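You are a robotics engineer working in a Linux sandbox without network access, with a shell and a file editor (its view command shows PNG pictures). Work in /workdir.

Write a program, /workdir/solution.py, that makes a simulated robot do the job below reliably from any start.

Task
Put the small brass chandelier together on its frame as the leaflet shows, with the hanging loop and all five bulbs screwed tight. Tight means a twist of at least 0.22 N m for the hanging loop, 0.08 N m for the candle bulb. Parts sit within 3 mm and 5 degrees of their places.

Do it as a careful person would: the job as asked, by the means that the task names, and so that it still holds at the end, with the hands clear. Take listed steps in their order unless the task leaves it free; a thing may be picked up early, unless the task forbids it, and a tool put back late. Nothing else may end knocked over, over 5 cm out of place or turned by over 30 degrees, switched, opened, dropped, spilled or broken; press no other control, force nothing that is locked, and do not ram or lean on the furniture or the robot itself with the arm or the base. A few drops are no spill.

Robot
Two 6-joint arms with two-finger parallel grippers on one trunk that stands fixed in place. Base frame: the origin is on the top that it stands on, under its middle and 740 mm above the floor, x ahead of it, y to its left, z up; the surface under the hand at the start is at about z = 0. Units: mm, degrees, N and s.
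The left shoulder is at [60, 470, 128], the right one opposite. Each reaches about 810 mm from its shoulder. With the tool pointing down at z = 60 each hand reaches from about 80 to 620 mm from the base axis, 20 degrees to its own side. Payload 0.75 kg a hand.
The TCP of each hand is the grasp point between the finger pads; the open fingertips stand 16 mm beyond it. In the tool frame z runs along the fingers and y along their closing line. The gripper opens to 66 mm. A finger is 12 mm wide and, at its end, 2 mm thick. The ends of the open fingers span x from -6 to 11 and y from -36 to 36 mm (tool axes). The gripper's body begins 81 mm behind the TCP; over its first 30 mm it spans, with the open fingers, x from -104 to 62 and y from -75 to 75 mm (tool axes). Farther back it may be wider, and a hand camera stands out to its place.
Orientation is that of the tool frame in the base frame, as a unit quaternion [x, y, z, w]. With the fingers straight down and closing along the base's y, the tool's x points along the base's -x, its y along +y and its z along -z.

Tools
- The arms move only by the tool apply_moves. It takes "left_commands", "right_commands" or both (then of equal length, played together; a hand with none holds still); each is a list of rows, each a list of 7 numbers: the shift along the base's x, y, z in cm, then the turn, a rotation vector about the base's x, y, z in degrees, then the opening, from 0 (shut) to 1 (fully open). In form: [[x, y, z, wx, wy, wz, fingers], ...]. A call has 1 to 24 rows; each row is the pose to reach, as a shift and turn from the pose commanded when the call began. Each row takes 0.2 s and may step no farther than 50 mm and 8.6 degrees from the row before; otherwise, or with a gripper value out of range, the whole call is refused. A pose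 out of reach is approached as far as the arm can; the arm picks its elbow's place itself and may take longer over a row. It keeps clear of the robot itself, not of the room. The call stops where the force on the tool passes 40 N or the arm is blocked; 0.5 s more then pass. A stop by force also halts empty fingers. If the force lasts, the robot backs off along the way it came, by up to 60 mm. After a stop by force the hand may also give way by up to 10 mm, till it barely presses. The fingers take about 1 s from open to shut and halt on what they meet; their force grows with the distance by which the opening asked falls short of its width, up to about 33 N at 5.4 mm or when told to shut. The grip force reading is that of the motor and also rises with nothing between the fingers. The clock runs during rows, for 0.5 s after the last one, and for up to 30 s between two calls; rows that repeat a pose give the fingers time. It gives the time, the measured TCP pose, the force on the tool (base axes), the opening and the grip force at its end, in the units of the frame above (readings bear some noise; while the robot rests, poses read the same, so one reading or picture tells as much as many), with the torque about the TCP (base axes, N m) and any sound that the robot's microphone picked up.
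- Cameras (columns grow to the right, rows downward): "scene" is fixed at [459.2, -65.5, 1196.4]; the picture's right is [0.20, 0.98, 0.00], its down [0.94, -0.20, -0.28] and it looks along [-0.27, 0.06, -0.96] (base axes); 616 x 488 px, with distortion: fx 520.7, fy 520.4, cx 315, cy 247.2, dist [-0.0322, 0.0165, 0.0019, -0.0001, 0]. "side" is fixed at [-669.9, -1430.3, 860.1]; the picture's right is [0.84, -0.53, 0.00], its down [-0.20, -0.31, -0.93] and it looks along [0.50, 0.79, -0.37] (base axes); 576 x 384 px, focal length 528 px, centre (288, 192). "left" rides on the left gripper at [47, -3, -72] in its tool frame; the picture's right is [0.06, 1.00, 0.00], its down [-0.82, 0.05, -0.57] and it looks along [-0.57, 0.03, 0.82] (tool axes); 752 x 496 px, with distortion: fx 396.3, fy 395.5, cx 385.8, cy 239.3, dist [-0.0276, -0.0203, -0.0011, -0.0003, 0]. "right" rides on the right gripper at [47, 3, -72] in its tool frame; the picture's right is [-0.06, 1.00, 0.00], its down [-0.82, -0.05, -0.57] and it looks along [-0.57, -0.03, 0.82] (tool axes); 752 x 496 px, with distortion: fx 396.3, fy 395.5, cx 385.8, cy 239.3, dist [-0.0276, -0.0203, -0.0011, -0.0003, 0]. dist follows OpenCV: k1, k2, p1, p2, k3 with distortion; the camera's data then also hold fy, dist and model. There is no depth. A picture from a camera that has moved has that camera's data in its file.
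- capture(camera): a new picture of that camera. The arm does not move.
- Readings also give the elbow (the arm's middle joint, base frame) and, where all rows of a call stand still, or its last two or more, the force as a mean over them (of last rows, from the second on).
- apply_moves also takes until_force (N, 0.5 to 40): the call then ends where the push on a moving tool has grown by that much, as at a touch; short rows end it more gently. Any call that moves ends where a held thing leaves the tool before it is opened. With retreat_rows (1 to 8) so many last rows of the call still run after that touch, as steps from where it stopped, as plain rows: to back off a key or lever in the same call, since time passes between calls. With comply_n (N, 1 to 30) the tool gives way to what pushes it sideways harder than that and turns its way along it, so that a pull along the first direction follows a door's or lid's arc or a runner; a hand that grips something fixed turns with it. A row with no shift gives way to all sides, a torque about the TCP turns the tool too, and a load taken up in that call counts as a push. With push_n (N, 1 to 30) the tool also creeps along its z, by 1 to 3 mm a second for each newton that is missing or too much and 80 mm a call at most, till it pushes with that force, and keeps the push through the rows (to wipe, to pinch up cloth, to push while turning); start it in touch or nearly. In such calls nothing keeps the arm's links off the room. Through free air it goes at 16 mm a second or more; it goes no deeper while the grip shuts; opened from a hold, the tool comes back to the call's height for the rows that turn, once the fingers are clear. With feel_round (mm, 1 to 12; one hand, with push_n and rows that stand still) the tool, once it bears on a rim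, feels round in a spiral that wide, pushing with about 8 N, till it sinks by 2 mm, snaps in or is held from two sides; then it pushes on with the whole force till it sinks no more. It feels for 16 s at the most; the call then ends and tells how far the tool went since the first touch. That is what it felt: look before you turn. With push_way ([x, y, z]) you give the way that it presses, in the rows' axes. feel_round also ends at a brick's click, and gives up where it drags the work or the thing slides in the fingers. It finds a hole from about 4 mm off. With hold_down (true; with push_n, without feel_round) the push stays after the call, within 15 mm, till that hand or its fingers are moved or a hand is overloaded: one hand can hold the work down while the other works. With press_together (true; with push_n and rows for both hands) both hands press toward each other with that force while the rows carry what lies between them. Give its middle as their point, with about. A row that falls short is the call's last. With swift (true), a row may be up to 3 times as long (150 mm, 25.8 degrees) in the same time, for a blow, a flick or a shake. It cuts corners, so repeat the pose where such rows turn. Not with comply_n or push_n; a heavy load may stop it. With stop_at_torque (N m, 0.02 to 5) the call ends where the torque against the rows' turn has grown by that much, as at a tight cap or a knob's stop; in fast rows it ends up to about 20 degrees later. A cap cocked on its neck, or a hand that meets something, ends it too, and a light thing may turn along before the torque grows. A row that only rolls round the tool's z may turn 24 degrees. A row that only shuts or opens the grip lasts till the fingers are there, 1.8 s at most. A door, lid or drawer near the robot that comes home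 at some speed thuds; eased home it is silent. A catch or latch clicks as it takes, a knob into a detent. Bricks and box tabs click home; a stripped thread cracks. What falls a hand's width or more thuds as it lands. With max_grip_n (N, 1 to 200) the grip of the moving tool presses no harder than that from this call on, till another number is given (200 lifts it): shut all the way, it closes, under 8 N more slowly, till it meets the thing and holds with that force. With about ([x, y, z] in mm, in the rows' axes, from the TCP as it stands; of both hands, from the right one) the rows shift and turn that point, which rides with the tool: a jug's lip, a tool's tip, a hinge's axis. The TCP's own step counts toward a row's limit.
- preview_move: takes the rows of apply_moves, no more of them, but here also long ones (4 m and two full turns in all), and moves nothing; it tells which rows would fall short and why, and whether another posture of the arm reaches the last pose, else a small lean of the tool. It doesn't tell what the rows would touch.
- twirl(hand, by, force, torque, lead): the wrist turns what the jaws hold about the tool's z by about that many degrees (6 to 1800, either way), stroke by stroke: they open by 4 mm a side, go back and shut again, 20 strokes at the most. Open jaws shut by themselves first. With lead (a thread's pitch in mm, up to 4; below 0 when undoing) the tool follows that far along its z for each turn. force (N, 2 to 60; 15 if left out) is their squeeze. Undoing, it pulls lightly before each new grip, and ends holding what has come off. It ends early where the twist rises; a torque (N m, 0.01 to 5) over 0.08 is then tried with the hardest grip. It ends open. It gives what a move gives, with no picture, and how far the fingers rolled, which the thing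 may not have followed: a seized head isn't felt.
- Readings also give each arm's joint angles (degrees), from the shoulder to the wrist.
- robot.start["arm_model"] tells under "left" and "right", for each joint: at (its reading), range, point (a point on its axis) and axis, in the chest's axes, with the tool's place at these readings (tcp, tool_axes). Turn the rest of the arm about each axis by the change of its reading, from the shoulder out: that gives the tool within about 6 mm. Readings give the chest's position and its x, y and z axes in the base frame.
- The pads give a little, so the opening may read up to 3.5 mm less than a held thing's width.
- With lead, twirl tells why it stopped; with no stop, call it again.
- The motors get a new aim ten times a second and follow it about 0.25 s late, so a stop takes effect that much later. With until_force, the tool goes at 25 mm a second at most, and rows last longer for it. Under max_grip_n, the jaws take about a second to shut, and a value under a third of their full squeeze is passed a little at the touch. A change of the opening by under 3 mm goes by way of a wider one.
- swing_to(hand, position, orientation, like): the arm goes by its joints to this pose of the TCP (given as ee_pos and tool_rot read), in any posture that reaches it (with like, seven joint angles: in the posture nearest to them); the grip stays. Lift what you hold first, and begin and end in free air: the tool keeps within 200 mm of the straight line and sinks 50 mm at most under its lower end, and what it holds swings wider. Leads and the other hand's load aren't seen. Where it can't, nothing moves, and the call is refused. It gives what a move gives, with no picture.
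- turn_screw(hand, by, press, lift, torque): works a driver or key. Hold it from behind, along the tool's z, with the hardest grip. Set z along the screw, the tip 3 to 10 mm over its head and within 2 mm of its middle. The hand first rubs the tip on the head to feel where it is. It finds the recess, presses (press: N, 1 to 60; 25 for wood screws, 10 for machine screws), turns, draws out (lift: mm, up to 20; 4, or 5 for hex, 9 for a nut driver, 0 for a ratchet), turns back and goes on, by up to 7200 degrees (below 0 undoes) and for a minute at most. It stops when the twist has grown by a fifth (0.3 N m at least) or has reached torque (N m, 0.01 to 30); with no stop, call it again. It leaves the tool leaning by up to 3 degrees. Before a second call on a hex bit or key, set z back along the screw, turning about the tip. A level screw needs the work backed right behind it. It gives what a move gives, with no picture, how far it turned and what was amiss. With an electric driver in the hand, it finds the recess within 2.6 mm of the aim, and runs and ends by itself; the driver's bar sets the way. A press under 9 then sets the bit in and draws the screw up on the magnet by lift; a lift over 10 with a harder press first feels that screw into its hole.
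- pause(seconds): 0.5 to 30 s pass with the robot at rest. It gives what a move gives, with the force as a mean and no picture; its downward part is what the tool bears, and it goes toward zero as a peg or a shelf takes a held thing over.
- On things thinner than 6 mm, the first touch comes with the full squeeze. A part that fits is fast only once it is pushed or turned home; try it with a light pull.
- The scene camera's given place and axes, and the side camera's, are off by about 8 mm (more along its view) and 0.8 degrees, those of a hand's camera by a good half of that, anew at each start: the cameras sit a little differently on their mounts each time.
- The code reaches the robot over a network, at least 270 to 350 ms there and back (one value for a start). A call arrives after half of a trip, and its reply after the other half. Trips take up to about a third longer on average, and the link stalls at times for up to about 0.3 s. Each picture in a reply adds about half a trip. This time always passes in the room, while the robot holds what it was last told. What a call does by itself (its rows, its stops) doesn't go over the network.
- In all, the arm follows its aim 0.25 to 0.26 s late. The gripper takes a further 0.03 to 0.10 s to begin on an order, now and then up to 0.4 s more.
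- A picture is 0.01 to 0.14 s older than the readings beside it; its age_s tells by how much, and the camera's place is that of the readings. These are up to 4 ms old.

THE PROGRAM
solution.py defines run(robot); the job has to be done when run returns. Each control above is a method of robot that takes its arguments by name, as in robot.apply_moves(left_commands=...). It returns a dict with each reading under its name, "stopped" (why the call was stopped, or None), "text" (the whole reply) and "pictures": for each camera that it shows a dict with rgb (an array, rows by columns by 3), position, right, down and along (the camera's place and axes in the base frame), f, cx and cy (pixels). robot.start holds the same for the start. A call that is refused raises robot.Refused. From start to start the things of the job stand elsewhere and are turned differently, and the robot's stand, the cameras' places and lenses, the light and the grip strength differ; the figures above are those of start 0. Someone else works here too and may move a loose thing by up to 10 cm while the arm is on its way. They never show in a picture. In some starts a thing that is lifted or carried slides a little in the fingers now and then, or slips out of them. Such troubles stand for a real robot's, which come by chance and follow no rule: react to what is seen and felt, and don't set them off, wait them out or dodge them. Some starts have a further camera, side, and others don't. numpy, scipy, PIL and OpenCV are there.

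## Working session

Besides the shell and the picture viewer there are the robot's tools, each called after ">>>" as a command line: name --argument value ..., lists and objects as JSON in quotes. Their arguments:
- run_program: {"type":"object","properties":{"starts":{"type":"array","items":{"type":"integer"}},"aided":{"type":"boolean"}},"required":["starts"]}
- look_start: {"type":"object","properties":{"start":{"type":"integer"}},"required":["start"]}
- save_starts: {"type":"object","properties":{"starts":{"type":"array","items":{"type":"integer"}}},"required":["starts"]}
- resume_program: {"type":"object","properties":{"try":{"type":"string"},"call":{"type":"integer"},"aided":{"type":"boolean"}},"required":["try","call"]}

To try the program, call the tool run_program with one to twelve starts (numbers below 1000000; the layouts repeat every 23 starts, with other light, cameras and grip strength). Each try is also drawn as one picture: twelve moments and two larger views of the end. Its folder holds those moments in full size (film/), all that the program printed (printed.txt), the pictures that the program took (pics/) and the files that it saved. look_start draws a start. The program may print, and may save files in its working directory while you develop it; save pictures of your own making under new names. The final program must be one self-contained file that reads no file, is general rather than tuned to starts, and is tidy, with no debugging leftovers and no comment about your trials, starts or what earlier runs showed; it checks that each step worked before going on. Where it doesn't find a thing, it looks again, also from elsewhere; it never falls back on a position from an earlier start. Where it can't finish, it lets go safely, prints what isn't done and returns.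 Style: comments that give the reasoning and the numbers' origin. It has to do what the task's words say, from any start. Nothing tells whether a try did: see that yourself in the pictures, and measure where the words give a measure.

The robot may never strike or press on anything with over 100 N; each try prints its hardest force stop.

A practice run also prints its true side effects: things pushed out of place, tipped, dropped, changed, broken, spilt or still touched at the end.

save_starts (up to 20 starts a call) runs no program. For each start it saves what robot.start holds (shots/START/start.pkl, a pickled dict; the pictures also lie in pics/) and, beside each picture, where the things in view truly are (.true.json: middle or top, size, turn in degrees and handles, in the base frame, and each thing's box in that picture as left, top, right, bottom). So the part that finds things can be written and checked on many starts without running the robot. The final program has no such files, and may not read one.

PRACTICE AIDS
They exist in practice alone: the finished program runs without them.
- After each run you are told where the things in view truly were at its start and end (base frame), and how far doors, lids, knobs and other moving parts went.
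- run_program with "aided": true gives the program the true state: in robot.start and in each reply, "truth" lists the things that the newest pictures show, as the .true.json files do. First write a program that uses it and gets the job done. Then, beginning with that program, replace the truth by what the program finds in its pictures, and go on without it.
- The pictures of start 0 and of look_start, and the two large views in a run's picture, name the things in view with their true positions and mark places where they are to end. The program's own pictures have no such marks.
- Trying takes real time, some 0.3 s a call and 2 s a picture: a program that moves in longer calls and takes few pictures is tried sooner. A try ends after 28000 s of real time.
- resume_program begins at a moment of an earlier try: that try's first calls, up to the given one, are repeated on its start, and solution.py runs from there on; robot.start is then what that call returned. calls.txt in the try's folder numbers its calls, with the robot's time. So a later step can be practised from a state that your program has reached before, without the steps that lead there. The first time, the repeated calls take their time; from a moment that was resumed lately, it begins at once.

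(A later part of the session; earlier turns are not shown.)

```bash
cd /workdir; cat src/80_hands*
```

```text
# ---------------------------------------------------------- handling a part

YAWS = np.arange(-180, 180, 7.5)
# How a part is gripped: at which height over its foot, how far along the fingers, how wide it is
# there, with what force, the hand's best pitch, and the yaws and pitches to choose from. At 45
# degrees the hand's camera looks level and sees the part's foot well; from higher up it sees a
# part's rim as an ellipse, which tells its tilt. The loop is held by the flat sides of its ring,
# and the fingers hide its foot if the pitch is under 30 degrees.
Grip = namedtuple("Grip", "height depth width force pitch yaws pitches")
PITCHES = span(65, 5.0)
GRIPS = {"column": Grip(28, 6, 45, 200, 45, YAWS, PITCHES), "crown": Grip(18, 6, 51, 200, 35, YAWS, PITCHES),
         "loop": Grip(34, 1, 6.6, 200, 45, (-180, 0), PITCHES[PITCHES >= 30]),
         "sleeve": Grip(40, 6, 24, 20, 30, YAWS, PITCHES), "bulb": Grip(46, 6, 34, 15, 20, YAWS, PITCHES)}
# A loop that lies is taken by its foot, at such pitches that the fingers pass the ring. Across its
# ring it swings easily, so that grip serves only to set it down elsewhere.
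BY_RING = Grip(34, 1, 37.5, 200, 45, (-90, 90), None)
BY_FOOT = Grip(8, 8, 23, 200, 70, (-90, 90), np.array([65.0, 70, 75, 80, 90, 100, 110, 120]))
# How a part is screwed: the thread's lead, the hand's pitches to choose from, the grip, the twist
# that counts as tight, and the opening on the way back. The twist is twice the one asked for,
# since the joints' friction shows in its reading; the grip lets the fingers slip soon beyond it.
Thread = namedtuple("Thread", "lead pitches force twist opening")
THREADS = {"loop": Thread(1.5, (45, 50, 55), 26, 0.45, 66), "bulb": Thread(2.54, (0, 10, 20, 30, 45), 25, 0.25, 56)}
FIRST_TURN, LAST_TURN = 60, 15  # to start a thread, and to try whether it is tight


class Place:
    """Where a part goes: its pose when it is home, and the heights of its foot when it meets the
    stem or socket and when it will sink no farther without being turned."""

    def __init__(self, name, kind, seat, mouth, rest):
        self.name, self.kind, self.seat, self.mouth, self.rest = name, kind, seat, mouth, rest
        self.thing, self.done, self.tried = None, False, []

    def at(self, z):
        return raised(self.seat, z - self.seat[2, 3])


def grip_on(how, yaw, pitch, shallower=0):
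    """The tool's pose in the frame of the part that it grips."""
    return pose([0, 0, how.height]) @ hand_pose(yaw, pitch) @ pose([-1, 0, -how.depth - shallower])


def open_for(width):
    return min(FULL_WIDTH, max(width, 24) + 22)


def raised(T, height):
    return pose([0, 0, height]) @ T


def drawn_back(tool, share=1.0):
    """The tool on its way from a grip: back along the fingers, and a little up."""
    return raised(tool, 15 * share) @ pose([0, 0, -55 * share])


def rate(room, tools, width):
    """How good each chain of tool poses (a list of arrays of poses) is: clear of things and of the
    joints' ends. Below 0 it can't be done."""
    q = room.arm.joints_for(np.stack(tools, -3))
    slack = np.minimum(q - JOINT_LOW, JOINT_HIGH - q).min((-1, -2))
    ok = (slack > 1) & (abs(np.diff(q, axis=-2)).max((-1, -2)) < 70)
    gap = np.full(ok.shape, -99.0)
    gap[ok] = room.clearance(q[ok].reshape(-1, 6), width, limit=14).reshape(-1, len(tools)).min(1)
    return np.where(gap > 2, gap + 0.3 * np.minimum(slack, 25), -99)


def rate_pick(room, tools, how):
    """The same for reaching in to these grips and lifting, or the other way round."""
    way = [drawn_back(tools), drawn_back(tools, 0.5), tools, raised(tools, 25), raised(tools, 50)]
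    return rate(room, way, open_for(how.width))


class Fitting:
    """The part that an arm holds, near its place. Heights are those of the part's foot."""

    def __init__(self, arm, place, yaw):
        self.arm, self.place, self.yaw = arm, place, yaw
        self.error = np.eye(4)  # of the arm at this very place, as the shift that the frame seems to have

    def tool(self, z, turn=0):
        return self.error @ self.place.at(z) @ spin(2, self.yaw - turn) @ inv(self.arm.held.in_hand)

    def foot(self):
        """How far the part is off its place's axis, and its height."""
        x, y, z = (inv(self.error @ self.place.at(0)) @ self.arm.tool @ self.arm.held.in_hand)[:3, 3]
        return np.hypot(x, y), z

    def height(self):
        return self.foot()[1]

    def tell(self, tag):  #DBG
        F = inv(self.error @ self.place.at(self.place.mouth)) @ self.arm.tool @ self.arm.held.in_hand; note("  ", tag, F[:3, 3], "tilt", F[:2, 2] * 57.3, "F", self.arm.force, "w", self.arm.width)  #DBG

    def go(self, z, turn=0, speed=5, touching=True):
        self.arm.follow(self.arm.straight(self.tool(z, turn)), speed, touching)

    def hover(self):
        """Centres the part over the mouth, and tells whether that has worked. Friction makes the
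        hand miss its height by up to 7 mm; a part that touches already is not drawn off again."""
        arm, mouth = self.arm, self.place.mouth
        self.go(mouth + 8, speed=10, touching=False)
        for _ in range(6):
            off, z = self.foot()
            upright = np.linalg.norm(between(arm.tool, self.tool(z))[3:]) < 1
            if (off < 0.8 and upright) or (off < 2.5 and z < mouth + 0.5):
                break
            arm.follow([arm.joints_for(self.tool(np.clip(z, mouth + 6, mouth + 9)))])
        self.tell("over")  #DBG
        return self.foot()[0] < 3

    def lower(self):
        """Lowers the part till it rests, and tells whether it has gone on."""
        place = self.place
        self.go(place.mouth - 8)
        self.tell("down")  #DBG
        if self.height() > place.mouth - 3:
            self.arm.feel_round()
            self.tell("felt")  #DBG
        if place.kind in THREADS:
            return self.start_thread()
        if self.height() < place.mouth - 3:
            self.go(place.rest - 4, speed=10)
            self.tell("home")  #DBG
        return self.height() < place.rest + 15  # if it binds this far down, it slides home once it is let go

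    def start_thread(self):
        """Turned a little under light pressure, a part that has taken the thread resists a pull.
        The pull grows till it reads more than the joints' friction does."""
        arm, rest = self.arm, self.place.rest
        self.go(rest - 5)
        arm.follow(arm.joints_for(self.tool(rest - 5, np.linspace(0, FIRST_TURN, 15))), touching=True)
        low = self.height()
        self.tell("turned")  #DBG
        for pull in (10, 14, 18, 22) if low > rest - 7 else ():
            self.go(low + pull, FIRST_TURN)
            self.tell("pulled")  #DBG
            if self.height() > low + 4:
                break
            if arm.force[2] < -4:
                return True
        return False


class Hands(Search):
    """Picking a part up, putting it on and screwing it down."""

    # -- choosing a grip

    def rate_place(self, arm, place, in_hand, width):
        """Rates, for each of YAWS, putting on a part that is held so (in_hand may be an array of poses)."""
        def tool(z, turn=0):
            return place.at(z) @ spin(2, YAWS - turn) @ inv(in_hand)[..., None, :, :]

        turns = np.linspace(0, FIRST_TURN, 4) if place.kind in THREADS else [0]
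        chain = [tool(place.mouth + 25), tool(place.mouth), *[tool(place.rest, turn) for turn in turns]]
        chain += [drawn_back(chain[-1], 0.5), drawn_back(chain[-1])]
        return rate(self.room(arm), chain, open_for(width))

    def loose(self, kind):
        """The loose parts of a kind, each with its pose and the way to grip it."""
        for thing in [thing for thing in self.things if thing.kind == kind and not thing.place]:
            lies = thing.T[2, 2] < 0.9
            yield thing, thing.T, BY_FOOT if lies and kind == "loop" else GRIPS[kind]
            if lies and kind == "sleeve":  # it goes on either way up
                yield thing, thing.T @ pose(thing.shape.middle) @ spin(0, 180) @ pose(-thing.shape.middle), GRIPS[kind]

    def rate_grips(self, arm, place, thing, T, how, pitches):
        """Grips on a part at the pose T and their scores, by depth, pitch and yaw. A shallow grip is
        less firm, but keeps the fingertips off the table beside a part that lies, and off the arm's foot."""
        grips = np.array([grip_on(how, how.yaws, pitches[:, None], shallower) for shallower in (0, 5)])
        score = rate_pick(self.room(arm, thing), T @ grips, how) - np.array([0, 5])[:, None, None]
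        for failed in place.tried:  # within some 25 degrees of a grip that came to nothing
            score -= 20 * (np.linalg.norm((T @ grips - failed)[..., :3, :] * [100, 100, 100, 1], axis=(-1, -2)) < 60)
        return grips, score

    def choose_grip(self, place):
        """The arm, part, its pose and the grip with which it is best both picked up and put in this place."""
        best = (-50, None)
        for arm in self.arms:
            placings = {}
            for thing, T, how in self.loose(place.kind):
                if how.width not in placings:
                    placing = self.rate_place(arm, place, inv(grip_on(how, 0, how.pitches)), how.width).max(1)
                    placings[how.width] = placing - 0.15 * abs(how.pitches - how.pitch)
                placing = placings[how.width]
                if placing.max() > -50:
                    grips, score = self.rate_grips(arm, place, thing, T, how, how.pitches[placing > -50])
                    score = score + placing[placing > -50, None]
                    if score.max() > best[0]:
                        best = score.max(), (arm, thing, T, how, grips.reshape(-1, 4, 4)[score.argmax()])
        if best[1]: note("GRIP", place.name, best[1][0].hand, best[1][2][:3, 3], "up", best[1][2][2, 2], "pitch", angle_between(best[1][4][:3, 2], -UP) * -np.sign(best[1][4][2, 0]), "depth", put(inv(best[1][4]), np.array([[0, 0, best[1][3].height]]))[0, 2], "score", best[0])  #DBG
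        return best[1]

    def free_spots(self, arm, thing):
        """The three places with most room for a part in the part of the table that the arm reaches best."""
        spots = grid(np.arange(60, 440, 30.0), span(420, 30), [thing.shape.size])
        spots = spots[abs(np.linalg.norm((spots - SHOULDER[arm.hand])[:, :2], axis=1) - 310) < 60]
        spots = spots[np.argsort(-self.room(arm, thing).tree.query(spots)[0])[:3]]
        return spots * [1, 1, 0]

    def choose_shift(self, place):
        """The same as choose_grip, and a pose to set the part down in where there is room: upright if
        it can stand, else across the arm's line. Tipped by 20 degrees, the loop and the crown
        right themselves."""
        best = (-50, None, None)
        for arm in self.arms:
            ways = list(self.loose(place.kind))
            for thing, T, how in ways + [(thing, T, BY_RING) for thing, T, how in ways if how is GRIPS["loop"]]:
                pitches = np.r_[-how.pitches, how.pitches] if how is BY_FOOT else span(120, 10.0)
                grips, score = self.rate_grips(arm, place, thing, T, how, pitches)
                order = np.argsort(-score.ravel())[:min(40, (score > -50).sum())]
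                grips, score = grips.reshape(-1, 4, 4)[order], score.ravel()[order]
                tilts = {"bulb": [], "loop": [0, 20, -20], "crown": [0, 20]}.get(place.kind, [0])
                rests = np.array([*spin(2, FULL_TURN) @ pose(-self.middle(thing) * [1, 1, 0]) @ T,
                                  *tipped(place.kind, tilts, FULL_TURN)])
                for spot in self.free_spots(arm, thing) if len(grips) else ():
                    goals, to_arm = pose(spot) @ rests, unit((SHOULDER[arm.hand] - spot) * [1, 1, 0])
                    merit = 15 * abs(goals[:, :3, 2] @ np.cross(to_arm, UP)) + 60 * goals[:, 2, 2].clip(0) ** 2
                    if place.kind == "loop":  # its ring should point at the arm
                        merit += 20 * abs(goals[:, :3, 0] @ to_arm) * goals[:, 2, 2]
                    total = score + rate_pick(self.room(arm, thing), goals[:, None] @ grips, how)
                    total = np.where(total > -50, total + merit[:, None], -99)
                    i, j = np.unravel_index(total.argmax(), total.shape)
                    if total[i, j] > best[0]:
                        best = total[i, j], (arm, thing, T, how, grips[j]), goals[i]
        if best[1] is None:
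            raise Trouble(f"neither hand finds a grip on the {place.kind}")
        note("SHIFT", best[1][0].hand, best[1][2][:3, 3], "up", best[1][2][2, 2], "pitch", angle_between(best[1][4][:3, 2], -UP) * -np.sign(best[1][4][2, 0]), "to", best[2][:3, 3], best[2][:3, 2], best[0])  #DBG
        return best[1:]

    # -- picking up

    def spot(self, arm, thing):
        """Measures a part anew from close by, and tells whether it is there."""
        picture, others = arm.picture(), [(FRAME, self.frame), *self.blockers(thing)]
        pivot = pose(self.middle(thing))
        tries = pivot @ poses(grid(span(6, 1.5), span(6, 1.5), span(4.5, 1.5), [0], [0], [0])) @ inv(pivot) @ thing.T
        starts = thing.T, tries[match(picture, thing.shape, thing.T, tries, 2.5, others)[0].argmax()]
        fit = max([Fit([picture], thing.shape, T, pivot, [4, 4, 2, 1, 1, 5], (8, 6, 4, 3, 3), others, guess=thing.T)
                   for T in starts], key=lambda fit: fit.hits)
        note(" spot", between(thing.T, fit.T), fit.seen, round(fit.share, 2), picture=picture, T=fit.T, thing=thing)  #DBG
        there = fit.share > 0.45 and fit.hits > 25
        if there:
            thing.T = fit.T
        return there

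    def measure_held(self, arm, picture):
        """Measures how the part sits in the fingers, and returns how far (mm and degrees together)
        it has slid along the pads, swung between them or rolled on them."""
        thing, tool = arm.held, picture.T @ inv(arm.lens(arm.error))
        guess = tool @ thing.in_hand
        x, _, z = -thing.in_hand[:3, 2]
        pivot = tool @ pose([1, 0, thing.how.depth]) @ spin(1, np.degrees(np.arctan2(x, z)))  # z down the part
        shifts = pivot @ poses(grid(span(7.5, 1.5), span(3, 0.75), span(7.5, 1.5), [0], [0], [0])) @ inv(pivot)
        starts = []
        for T in pivot @ poses(grid([0], [0], [0], span(4, 4), span(20, 4), [0])) @ inv(pivot) @ guess:
            score = match(picture, thing.shape, T, shifts @ T, 2.5)[0]
            starts.append((score.max(), shifts[score.argmax()] @ T))
        starts = [guess] + [T for _, T in sorted(starts, key=lambda start: -start[0])[:12]]
        still = Fit([picture], thing.shape, guess, pivot, [1, 1, 1, 0.5, 0.5, 3], (5, 4, 3, 3))
        fits = [still] + [Fit([picture], thing.shape, T, pivot, [3, 1.5, 3, 1.5, 2, 3], (8, 6, 4, 3, 3)) for T in starts]

        def slide(fit):
            return between(np.eye(4), inv(pivot) @ fit.T @ inv(guess) @ pivot)[:5]

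        # A fit gains nothing by hiding its outline behind the fingers. Of fits that are about as
        # good, the one with the least slide is the likeliest.
        fit = max(fits, key=lambda fit: fit.hits / max(fit.seen, still.seen, 1) - 0.006 * np.linalg.norm(slide(fit)))
        note(" held", slide(fit), fit.seen, round(fit.share, 2), "est tilt", angle_between(fit.T[:3, 2], UP), picture=picture, T=fit.T, thing=thing)  #DBG
        if fit.share < 0.45:
            raise Trouble(f"the {thing.kind} does not sit in the fingers as it should")
        thing.T, thing.in_hand = fit.T, inv(tool) @ fit.T
        return np.linalg.norm(slide(fit))

    def reach_for(self, arm, thing, tool, width):
        """Takes the open fingers round a part; tool() gives their pose from what is known of the part.
        A loose one is looked at twice on the way, as someone may move it at any time."""
        self.park(self.other(arm))
        self.travel(arm, arm.joints_for(drawn_back(tool())))
        arm.grip(width)
        if not self.spot(arm, thing) and not thing.place:
            raise Lost(thing)
        arm.follow(arm.straight(tool()), speed=15)
        there = self.spot(arm, thing) or thing.place
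        if there:
            arm.settle(tool(), 1.2)
        if not there or np.linalg.norm(between(arm.tool, tool())[:3]) > 6:
            self.withdraw(arm)
            raise Trouble(f"the {arm.hand} hand does not get to the {thing.kind}") if there else Lost(thing)

    def withdraw(self, arm):
        arm.follow(arm.straight(drawn_back(arm.tool)), speed=15)

    def pick(self, place, arm, thing, T, how, grip):
        thing.T, thing.how, thing.grip = T, how, grip
        place.tried.append(T @ grip)
        self.reach_for(arm, thing, lambda: thing.T @ grip, open_for(how.width))
        arm.shut(how.force)
        note(" shut", arm.width, between(thing.T @ grip, arm.tool))  #DBG
        if not -4 < arm.width - how.width < 3:
            self.let_go(arm, how.width)
            raise Lost(thing)
        thing.in_hand, thing.spare_spot = inv(arm.tool) @ thing.T, thing.T
        arm.held, arm.held_width = thing, arm.width
        arm.follow(arm.straight(raised(arm.tool, 50)), speed=15)
        self.measure_held(arm, arm.picture())

    def let_go(self, arm, width):
        arm.held = None
        arm.relax()
        arm.grip(open_for(max(width, arm.width)))
        self.withdraw(arm)

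    def set_down(self, arm):
        """Sets the held part on its spare spot. It may hang lower in the fingers than is known, so
        the hand goes down slowly and stops at a touch."""
        thing = arm.held
        tools = thing.spare_spot @ np.array([inv(thing.in_hand), thing.grip])
        tool = tools[0 if rate_pick(self.room(arm), tools, thing.how)[0] > 0 else 1]
        self.travel(arm, arm.joints_for(raised(tool, 55)))
        if not arm.follow(arm.straight(raised(tool, 20)), speed=4, until_force=12):
            arm.settle(raised(tool, 18), tries=3)
            arm.follow(arm.straight(raised(tool, -3)), speed=4, touching=True, until_force=12)
        note(" set down", between(tool, arm.tool), arm.force, arm.width)  #DBG
        thing.T = thing.spare_spot
        self.let_go(arm, thing.how.width)

    # -- putting on

    def carry(self, arm, place):
        """Takes the held part over its place, turned so that the hand has most room."""
        thing = arm.held
        score = self.rate_place(arm, place, thing.in_hand, thing.how.width)
        if score.max() < 0:
            raise Trouble(f"the {arm.hand} hand can't bring the {thing.kind} to its place")
        fitting = Fitting(arm, place, YAWS[(np.roll(score, 1) + 10 * score + np.roll(score, -1)).argmax()])
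        self.travel(arm, arm.joints_for(fitting.tool(place.mouth + 22)))
        return fitting

    def put_on(self, arm, place):
        """Takes the held part to its place, lowers it till it rests, starts its thread if it has one, and lets go."""
        thing, fitting = arm.held, self.carry(arm, place)
        for _ in range(5):
            picture = arm.picture()
            if self.measure_held(arm, picture) > 7:
                fitting = self.carry(arm, place)
                continue
            self.sight_frame(picture)
            fit = Fit([picture], FRAME, self.frame, place.at(place.mouth), [1, 1, 1, 0.3, 0.3, 0.3], (4, 3, 2), self.blockers())
            fitting.error = fit.T @ inv(self.frame)
            note(" local", between(place.seat, fitting.error @ place.seat), fit.seen, round(fit.share, 2), picture=picture, T=fit.T)  #DBG
            if fitting.hover() and fitting.lower():
                thing.place, place.thing = place, thing
                thing.T = place.at(place.rest) @ spin(2, fitting.yaw - FIRST_TURN)
                return self.let_go(arm, thing.how.width)
            fitting.go(place.mouth + 22, speed=10, touching=False)
        raise Trouble(f"the {thing.kind} does not go on")

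    # -- screwing

    def choose_stroke(self, place):
        """The arm that can give the part the longest clockwise turn: that angle, and the hand's yaw and pitch at its start."""
        best = (0, None)
        for arm in sorted(self.arms, key=lambda arm: -abs(arm.q - self.parked(arm)).max()):
            room = self.room(arm, place.thing)
            for pitch in THREADS[place.kind].pitches:
                low, high = (place.at(z) @ grip_on(GRIPS[place.kind], YAWS, pitch) for z in (place.seat[2, 3], place.rest))
                free = rate(room, [low, np.roll(high, 1, 0)], FULL_WIDTH) > 7
                starts = np.flatnonzero(rate(room, [high, drawn_back(high, 0.5), drawn_back(high)], FULL_WIDTH) > 0)
                for first in starts:
                    angle = 7.5 * np.argmin(np.r_[np.roll(free[::-1], first + 1), False])
                    # Another pitch or the other arm has to be clearly better.
                    if angle > best[0] + (0 if best[1] is arm and best[3] == pitch else 15):
                        best = (angle, arm, YAWS[first], pitch)
        if best[0] < 3 * LAST_TURN:
            raise Trouble(f"neither hand has room to turn the {place.kind}")
        note(" stroke", best[0], best[1].hand, *best[2:])  #DBG
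        return best

    def screw(self, place):
        """Turns the part stroke by stroke till it is tight. Returns the arm that did it, or None."""
        thing, kind, thread, width = place.thing, place.kind, THREADS[place.kind], GRIPS[place.kind].width
        angle, arm, first, pitch = self.choose_stroke(place)
        last = first - angle + LAST_TURN

        def tool(yaw):
            return place.at(np.clip(thing.T[2, 3], place.seat[2, 3], place.rest)) @ grip_on(GRIPS[kind], yaw, pitch)

        def sweep(start, end, **options):
            return arm.follow(arm.joints_for(tool(np.linspace(start, end, int(abs(end - start) / 4) + 2)[1:])), **options)

        def yaw_of(T):
            """The yaw of a hand that closes along T's y."""
            x, y, _ = place.seat[:3, :3].T @ T[:3, 1]
            return (np.degrees(np.arctan2(-x, y)) - last + 20) % 360 + last - 20

        def tight(yaw):
            """Turns on in small steps. One high reading may be chance, so it takes two."""
            high = 0
            for turn in range(3, LAST_TURN + 1, 3):
                sweep(yaw, yaw - turn, touching=True)
                note("   try", turn, arm.moment * 100, arm.width, yaw_of(arm.tool) - yaw)  #DBG
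                high += arm.moment[2] > thread.twist
                if high == 2:
                    return True

        # The fingers take the loop's ring by its flat sides; shutting, they turn it the last few degrees.
        yaw = min(first, (yaw_of(thing.T) - last) % 180 + last) if kind == "loop" else first
        self.reach_for(arm, thing, lambda: tool(yaw), thread.opening)
        turns, stops = (place.rest - place.seat[2, 3]) / thread.lead, 0
        for _ in range(int(1.6 * turns * 360 / (first - last)) + 6):
            arm.shut(thread.force)
            note("  shut", arm.width, between(tool(yaw), arm.tool), arm.moment * 100)  #DBG
            if arm.width < width - 5:
                self.let_go(arm, width)
                raise Lost(thing)
            if arm.width > width + 3 and tight(yaw):  # the ring stands askew, and the fingers can't turn it
                break
            stopped = sweep(yaw, last, touching=True, stop_at_torque=0.6 * thread.twist)
            start, yaw = yaw, yaw_of(arm.tool)
            note("  swept", start, yaw, between(tool(yaw), arm.tool), arm.force, arm.moment * 100, arm.width)  #DBG
            # A stop goes by the twist beyond the friction, and is itself over the twist asked for.
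            # Weak fingers slip soon after it; then four stops in a row will do.
            stops = stops + 1 if stopped else 0
            if (stopped or arm.moment[2] > 0.6 * thread.twist) and tight(yaw) or stops == 4:
                break
            thing.T = raised(thing.T, -thread.lead * (start - yaw) / 360)
            arm.relax()
            arm.grip(thread.opening)
            sweep(yaw_of(arm.tool), first)
            yaw = first
            arm.settle(tool(yaw), 2)
        else:
            self.let_go(arm, width)
            return None
        thing.T = place.seat @ spin(2, yaw_of(arm.tool))
        self.let_go(arm, width)
        return arm
```

```bash
cd /workdir; cat src/10_math.py src/20_kin.py src/30_shapes.py
```

```text
import copy
from collections import namedtuple

import numpy as np
import cv2
from scipy.optimize import least_squares
from scipy.sparse.csgraph import dijkstra
from scipy.spatial import ConvexHull, cKDTree
from scipy.spatial.transform import Rotation

HANDS = ("left", "right")
UP = np.array([0.0, 0.0, 1.0])


class Trouble(Exception):
    """A step did not work out."""


class Lost(Trouble):
    """A part is not where it was thought to be."""

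    def __init__(self, thing):
        super().__init__(f"the {thing.kind} is not where it was")
        self.thing = thing


# ---------------------------------------------------------------- geometry
# Lengths are in mm and angles in degrees. A pose is a 4 x 4 matrix.

def unit(v):
    return v / np.maximum(np.linalg.norm(v, axis=-1, keepdims=True), 1e-9)


def pose(at=(0, 0, 0), turn=(0, 0, 0)):
    """Pose from a place and a rotation vector."""
    T = np.eye(4)
    T[:3, :3] = cv2.Rodrigues(np.radians(np.asarray(turn, float)))[0]
    T[:3, 3] = at
    return T


def spin(axis, angle):
    """Turn about x, y or z (axis 0, 1, 2); an array of angles gives an array of poses."""
    angle = np.radians(angle)
    T = np.zeros(np.shape(angle) + (4, 4))
    i, j = (axis + 1) % 3, (axis + 2) % 3
    T[..., axis, axis] = T[..., 3, 3] = 1
    T[..., i, i] = T[..., j, j] = np.cos(angle)
    T[..., j, i] = np.sin(angle)
    T[..., i, j] = -np.sin(angle)
    return T


def inv(T):
    return np.linalg.inv(T)


def put(T, points):
    """Points given in the frame(s) T, in the outer frame."""
    return points @ np.swapaxes(T[..., :3, :3], -1, -2) + T[..., None, :3, 3]


def between(A, B):
    """Shift and rotation vector, in the outer axes, that take pose A to pose B."""
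    turn = Rotation.from_matrix(B[:3, :3] @ A[:3, :3].T).as_rotvec(degrees=True)
    return np.r_[B[:3, 3] - A[:3, 3], turn]


def moved(T, step):
    """The pose T after such a shift and turn."""
    out = pose(turn=step[3:]) @ T
    out[:3, 3] = T[:3, 3] + step[:3]
    return out


def angle_between(a, b):
    return np.degrees(np.arccos(np.clip(unit(a) @ unit(b), -1, 1)))


# -------------------------------------------------------------- kinematics
# Link lengths and joint ranges as robot.start["arm_model"] gives them.

SHOULDER = {"left": np.array([60.0, 470.0, 128.0]), "right": np.array([60.0, -470.0, 128.0])}
ELBOW = np.array([59.5, 0.0, 300.0])
FOREARM, TOOL = 300.0, 199.8
JOINT_AXES = (2, 1, 1, 2, 1, 2)
JOINT_STEPS = [pose(v) for v in ([0, 0, 0], ELBOW, [0, 0, FOREARM], [0, 0, 0], [0, 0, 0], [0, 0, TOOL])]
# The ranges less a few degrees. The elbow stays 12 degrees short of straight (11) and the wrist
# bent by 15, since small errors of the tool grow into large joint moves at those two places.
JOINT_LOW = np.array([-170, -98, 23, -170, 15, -170])
JOINT_HIGH = np.array([170, 67, 172, 170, 123, 170])
NO_ERROR = np.zeros(17)


def links(hand, q, error=NO_ERROR):
    """Poses at shoulder, elbow, wrist (three) and tool for joint angles q (..., 6).

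    error: shift (3) and lean (2) of the arm's foot, then the zero error of each joint (6)."""
    T = pose(SHOULDER[hand] + error[:3], [error[3], error[4], 0])
    out = []
    for j in range(6):
        T = T @ spin(JOINT_AXES[j], q[..., j] + error[5 + j]) @ JOINT_STEPS[j]
        out.append(T)
    return out


def forward(hand, q, error=NO_ERROR):
    return links(hand, q, error)[-1]


def inverse(hand, T, error=NO_ERROR):
    """Joint angles, elbow up, for tool poses T (..., 4, 4). Out of reach, the elbow is straight."""
    T = inv(pose(SHOULDER[hand] + error[:3], [error[3], error[4], 0])) @ T
    x, y, z = np.moveaxis(T[..., :3, 3] - TOOL * T[..., :3, 2], -1, 0)
    upper, crook = np.linalg.norm(ELBOW), np.arctan2(ELBOW[0], ELBOW[2])
    bend = np.arccos(np.clip((x * x + y * y + z * z - upper ** 2 - FOREARM ** 2) / (2 * upper * FOREARM), -1, 1))
    lift = np.arctan2(np.hypot(x, y), z) - np.arctan2(FOREARM * np.sin(bend), upper + FOREARM * np.cos(bend))
    q = np.degrees([np.arctan2(y, x), lift - crook, bend + crook])
    M = np.swapaxes(spin(2, q[0]) @ spin(1, q[1] + q[2]), -1, -2) @ T
    wrist = np.degrees([np.arctan2(M[..., 1, 2], M[..., 0, 2]), np.arccos(np.clip(M[..., 2, 2], -1, 1)),
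                        np.arctan2(M[..., 2, 1], -M[..., 2, 0])])
    return np.stack([*q, *wrist], -1) - error[5:11]


def jacobian(hand, q):
    """Shift (mm) and turn (degrees) of the tool for a degree of each joint."""
    T = forward(hand, q)
    return np.array([between(T, U) * 100 for U in forward(hand, q + 0.01 * np.eye(6))]).T


def read_joints(hand, reply):
    """The readings count the left arm's three roll joints the other way round."""
    q = np.delete(np.array(reply[hand + "_joint angles"], float), 2)
    return q * ([-1, 1, 1, -1, 1, -1] if hand == "left" else 1)


def read_pose(hand, reply):
    return pose(reply[hand + "_ee_pos"], Rotation.from_quat(reply[hand + "_tool_rot"]).as_rotvec(degrees=True))


# ------------------------------------------------------------------ shapes
# A shape is a list of pieces. Each piece gives its outline as seen from an eye (points, their
# tangents and outward normals), tells which points it hides, and has a skin of points for
# keeping the arms clear of it.

def along(path, step):
    """Points about step apart on a polyline, with its direction there."""
    path = np.asarray(path, float)
    run = np.r_[0, np.cumsum(np.linalg.norm(np.diff(path, axis=0), axis=1))]
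    count = max(1, round(run[-1] / step))
    s = (np.arange(count) + 0.5) * run[-1] / count
    leg = np.searchsorted(run, s) - 1
    way = unit(path[leg + 1] - path[leg])
    return path[leg] + way * (s - run[leg])[:, None], way


def round_about(rz, phi):
    return np.c_[rz[:, 0] * np.cos(phi), rz[:, 0] * np.sin(phi), rz[:, 1]]


class Lathe:
    """A turned piece. Its profile (radius, height) runs from the bottom round the outside to the
    top; rims are the corners of the profile that show as an edge even inside the outline."""

    def __init__(self, profile, rims=(), at=(0, 0, 0)):
        self.at = np.array(at, float)
        self.profile = p = np.array(profile, float)
        self.wall, self.slope = along(p, 1.0)
        way = unit(np.diff(p, axis=0))
        self.normals = np.c_[way[:, 1], -way[:, 0]]
        bulging = [i for i in range(1, len(p) - 1) if way[i] @ self.normals[i - 1] < 0 or i in rims]
        self.corner, self.phi = np.vstack([[(i, a) for a in np.arange(0, 2 * np.pi, 1 / p[i, 0])] for i in bulging]).T
        self.corner = self.corner.astype(int)
        self.rim = np.isin(self.corner, rims)
        rings = [(r, z, a) for r, z in along(p, 3.0)[0] for a in np.arange(0, 2 * np.pi, 3 / max(r, 1))]
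        self.skin = round_about(np.array(rings), np.array(rings)[:, 2]) + self.at

    def outline(self, eye):
        x, y, height = eye - self.at
        far, side = np.hypot(x, y), np.arctan2(y, x)
        # On the wall: the two lines where the line of sight grazes it.
        normal = np.c_[self.slope[:, 1], -self.slope[:, 0]]
        cos = (normal * (self.wall - [0, height])).sum(1) / np.maximum(normal[:, 0] * far, 1e-9)
        k = np.flatnonzero(abs(cos) < 1)
        phi = side + np.r_[np.arccos(cos[k]), -np.arccos(cos[k])]
        k = np.r_[k, k]
        wall = [round_about(v[k], phi) for v in (self.wall, self.slope, normal)]
        # On a corner: where one of its two faces is turned to the eye, or on a rim both.
        at, below, above = self.profile[self.corner], self.normals[self.corner - 1], self.normals[self.corner]
        sight = np.c_[far * np.cos(self.phi), np.full(len(at), height)] - at
        faces = ((below * sight).sum(1) > 0).astype(int) + ((above * sight).sum(1) > 0)
        k = (faces == 1) | (self.rim & (faces == 2))
        phi = side + self.phi[k]
        ring = [round_about(at[k], phi), np.c_[-np.sin(phi), np.cos(phi), 0 * phi],
                round_about(unit(below + above)[k], phi)]
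        out = np.concatenate([np.stack(wall, 1), np.stack(ring, 1)])
        out[:, 0] += self.at
        return out

    def hides(self, points, eye):
        r, z = self.profile[:self.profile[:, 1].argmax() + 1].T
        z = np.maximum.accumulate(z) + 1e-6 * np.arange(len(z))
        p, way = points - self.at, unit(eye - points) + 1e-9
        # Only the stretch of each ray inside the piece's bounding cylinder is sampled.
        a, b = (way[:, :2] ** 2).sum(1), (p * way)[:, :2].sum(1)
        root = np.sqrt(np.maximum(b * b - a * ((p[:, :2] ** 2).sum(1) - r.max() ** 2), 0))
        ends = np.sort((z[[0, -1]] - p[:, 2:]) / way[:, 2:])
        first = np.max([(-b - root) / a, ends[:, 0], 0 * a + 0.5], 0)
        last = np.min([(-b + root) / a, ends[:, 1], np.linalg.norm(eye - points, axis=1)], 0)
        hidden = last > first
        t = first[hidden] + np.linspace(0.03, 0.999, 20)[:, None] * (last - first)[hidden]
        x, y, height = np.moveaxis(p[hidden] + t[..., None] * way[hidden], -1, 0)
        hidden[hidden] = (np.hypot(x, y) < np.interp(height, z, r)).any(0)
        return hidden


class Tube:
    """A bent rod."""

    def __init__(self, path, radius):
        self.radius = radius
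        self.core, self.way = along(path, 1.0)
        self.beads = self.core[::max(2, int(radius))]
        self.skin = (self.beads[:, None] + radius * np.r_[np.eye(3), -np.eye(3)]).reshape(-1, 3)

    def outline(self, eye):
        normal = unit(np.cross(self.way, self.core - eye))
        return np.concatenate([np.stack([self.core + self.radius * n, self.way, n], 1) for n in (normal, -normal)])

    def hides(self, points, eye):
        sight, beads = points - eye, self.beads - eye
        depth = unit(sight) @ beads.T
        miss = (beads ** 2).sum(1) - depth ** 2
        return ((miss < (0.9 * self.radius) ** 2) & (depth < np.linalg.norm(sight, axis=1)[:, None])).any(1)


class Block:
    """A convex solid, of which the edges along the given paths of corners show."""

    def __init__(self, corners, *paths):
        corners = np.array(corners, float)
        hull = ConvexHull(corners)
        self.planes = hull.equations
        self.core, self.way = np.concatenate([along(corners[list(path)], 1.0) for path in paths], axis=1)
        self.out = unit(self.core - corners.mean(0))
        self.skin = np.vstack([along([p, q], 5.0)[0] for a, b, c in corners[hull.simplices]
                               for p, q in np.linspace([a, a + 0.1], [b, c], int(np.linalg.norm([b - a, c - a]) / 6))])

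    def outline(self, eye):
        return np.stack([self.core, self.way, self.out], 1)

    def hides(self, points, eye):
        start, end = (v @ self.planes[:, :3].T + self.planes[:, 3] for v in (points, eye))
        cut = start / (start - end + 1e-9)
        return np.where(start > end, cut, 0).max(1).clip(0) < np.where(start < end, cut, 1).min(1).clip(None, 1)


class Shape:
    def __init__(self, *pieces):
        self.pieces = pieces
        self.skin = np.vstack([piece.skin for piece in pieces])
        self.middle = (self.skin.min(0) + self.skin.max(0)) / 2
        self.size = np.linalg.norm(self.skin - self.middle, axis=1).max()

    def hides(self, T, points, eye):
        """Which points, given in the outer frame, the shape at T hides from the eye."""
        points, eye = put(inv(T), points), put(inv(T), eye[None])[0]
        near = np.linalg.norm(np.cross(unit(points - eye), self.middle - eye), axis=1) < self.size + 2
        if near.any():
            near[near] = np.any([piece.hides(points[near], eye) for piece in self.pieces], 0)
        return near


# All sizes below were measured by fitting these outlines to pictures from many sides.
# The origin of each shape is the middle of its foot.
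SOCKET_CIRCLE, SOCKET_TOP, CUP_TOP, STEM_TOP, HUB_TOP = 148.0, 151.5, 93.0, 201.9, 86.3
SOCKETS = [spin(2, 180 - 72 * k) @ pose([SOCKET_CIRCLE, 0, 0]) for k in range(5)]
BRANCH = [(30.5, 0, 77.1), (42.5, 0, 93), (52.3, 0, 96.2), (69.1, 0, 97.1), (74, 0, 89.6), (89.2, 0, 41),
          (105.5, 0, 28.7), (120.1, 0, 27.2), (137, 0, 36.5), (145.7, 0, 52.5), (148.9, 0, 77.4)]
FRAME = Shape(
    Lathe([(0, 1.4), (44.2, 1.4), (44.2, 5.2), (0, 5.2)]),
    Lathe([(0, 16.2), (14.7, 20.3), (27.2, 30.6), (33.4, 41.8), (30.5, 53.3), (22.2, 59.4), (0, 59.4)]),
    Lathe([(0, 67.8), (30.7, 67.8), (30.7, 81.9), (21.5, HUB_TOP), (0, HUB_TOP)]),
    Lathe([(0, HUB_TOP), (4.9, HUB_TOP), (4.9, 199.3), (4.1, STEM_TOP), (0, STEM_TOP)]),
    *[piece for S in SOCKETS for piece in (
        Tube(put(S @ pose([-SOCKET_CIRCLE, 0, 0]), np.array(BRANCH)), 3.8),
        Lathe([(0, 77.1), (10.7, 77.1), (31.6, 81.5), (31.6, 82), (0, 82)], at=S[:3, 3]),
        Lathe([(0, 81.8), (6, 81.8), (10.8, 87.4), (14.1, 92), (0, 92)], rims=[3], at=S[:3, 3]),
        Lathe([(0, CUP_TOP), (9, CUP_TOP), (9, 149.5), (7.6, SOCKET_TOP), (0, SOCKET_TOP)], at=S[:3, 3]))])
RING = np.array([(15.45 * np.cos(a), 0, 33.9 + 15.45 * np.sin(a)) for a in np.linspace(0, 2 * np.pi, 41)])
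SHAPES = {
    "column": Shape(Lathe([(0, 0), (19.9, 0), (19.6, 0.4), (16.6, 3.1), (14.5, 6), (13.8, 9), (14.4, 12.5),
                           (18.6, 16.5), (21.4, 21), (22.4, 25.5), (22.7, 29.5), (21.5, 34.5), (17.7, 43.5),
                           (13.8, 53.5), (11.7, 61.5), (10.2, 67.5), (9.7, 73.5), (10.6, 78.5), (12.9, 81.7),
                           (5.4, 81.7), (5.4, 70), (0, 70)], rims=[18, 19])),
    "crown": Shape(Lathe([(0, 0), (14.3, 0), (12, 2.5), (11.1, 6), (14.7, 8.8), (19, 11), (24.9, 13.5), (25.7, 16.5),
                          (25.7, 19.1), (22, 21.3), (14, 22.9), (5.4, 23.4), (5.4, 12), (0, 12)], rims=[11])),
    "loop": Shape(Lathe([(0, 0), (12.9, 0), (11.7, 6.5), (9.9, 13.2), (4.5, 20), (0, 20)], rims=[3]), Tube(RING, 3.3)),
    "sleeve": Shape(Lathe([(0, 0), (12.05, 0), (12.05, 57.4), (10, 57.4), (10, 45), (0, 45)], rims=[2, 3])),
    "bulb": Shape(Lathe([(0, 0), (2.5, 0), (6, 3.5), (6, 14), (9.1, 14), (11.1, 21), (12.3, 25), (15.3, 32), (16.8, 39),
                         (17.1, 46), (16.7, 54), (14.3, 63), (11.5, 71), (8, 79), (3, 87.7), (0, 87.7)])),
    # An A3 sheet that leans back on a stand, and the board in which the bulbs stand.
    "leaflet": Shape(Block([(-210, -96, 2), (210, -96, 2), (210, 55, 265), (-210, 55, 265), (-210, 96, 0),
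                            (210, 96, 0)], (0, 1, 2, 3, 0))),
    "holder": Shape(Block([(x, y, z) for z in (0, 22) for x, y in ((-90, -57.5), (90, -57.5), (90, 57.5), (-90, 57.5))],
                          (0, 1, 2, 3, 0), (4, 5, 6, 7, 4))),
}
```

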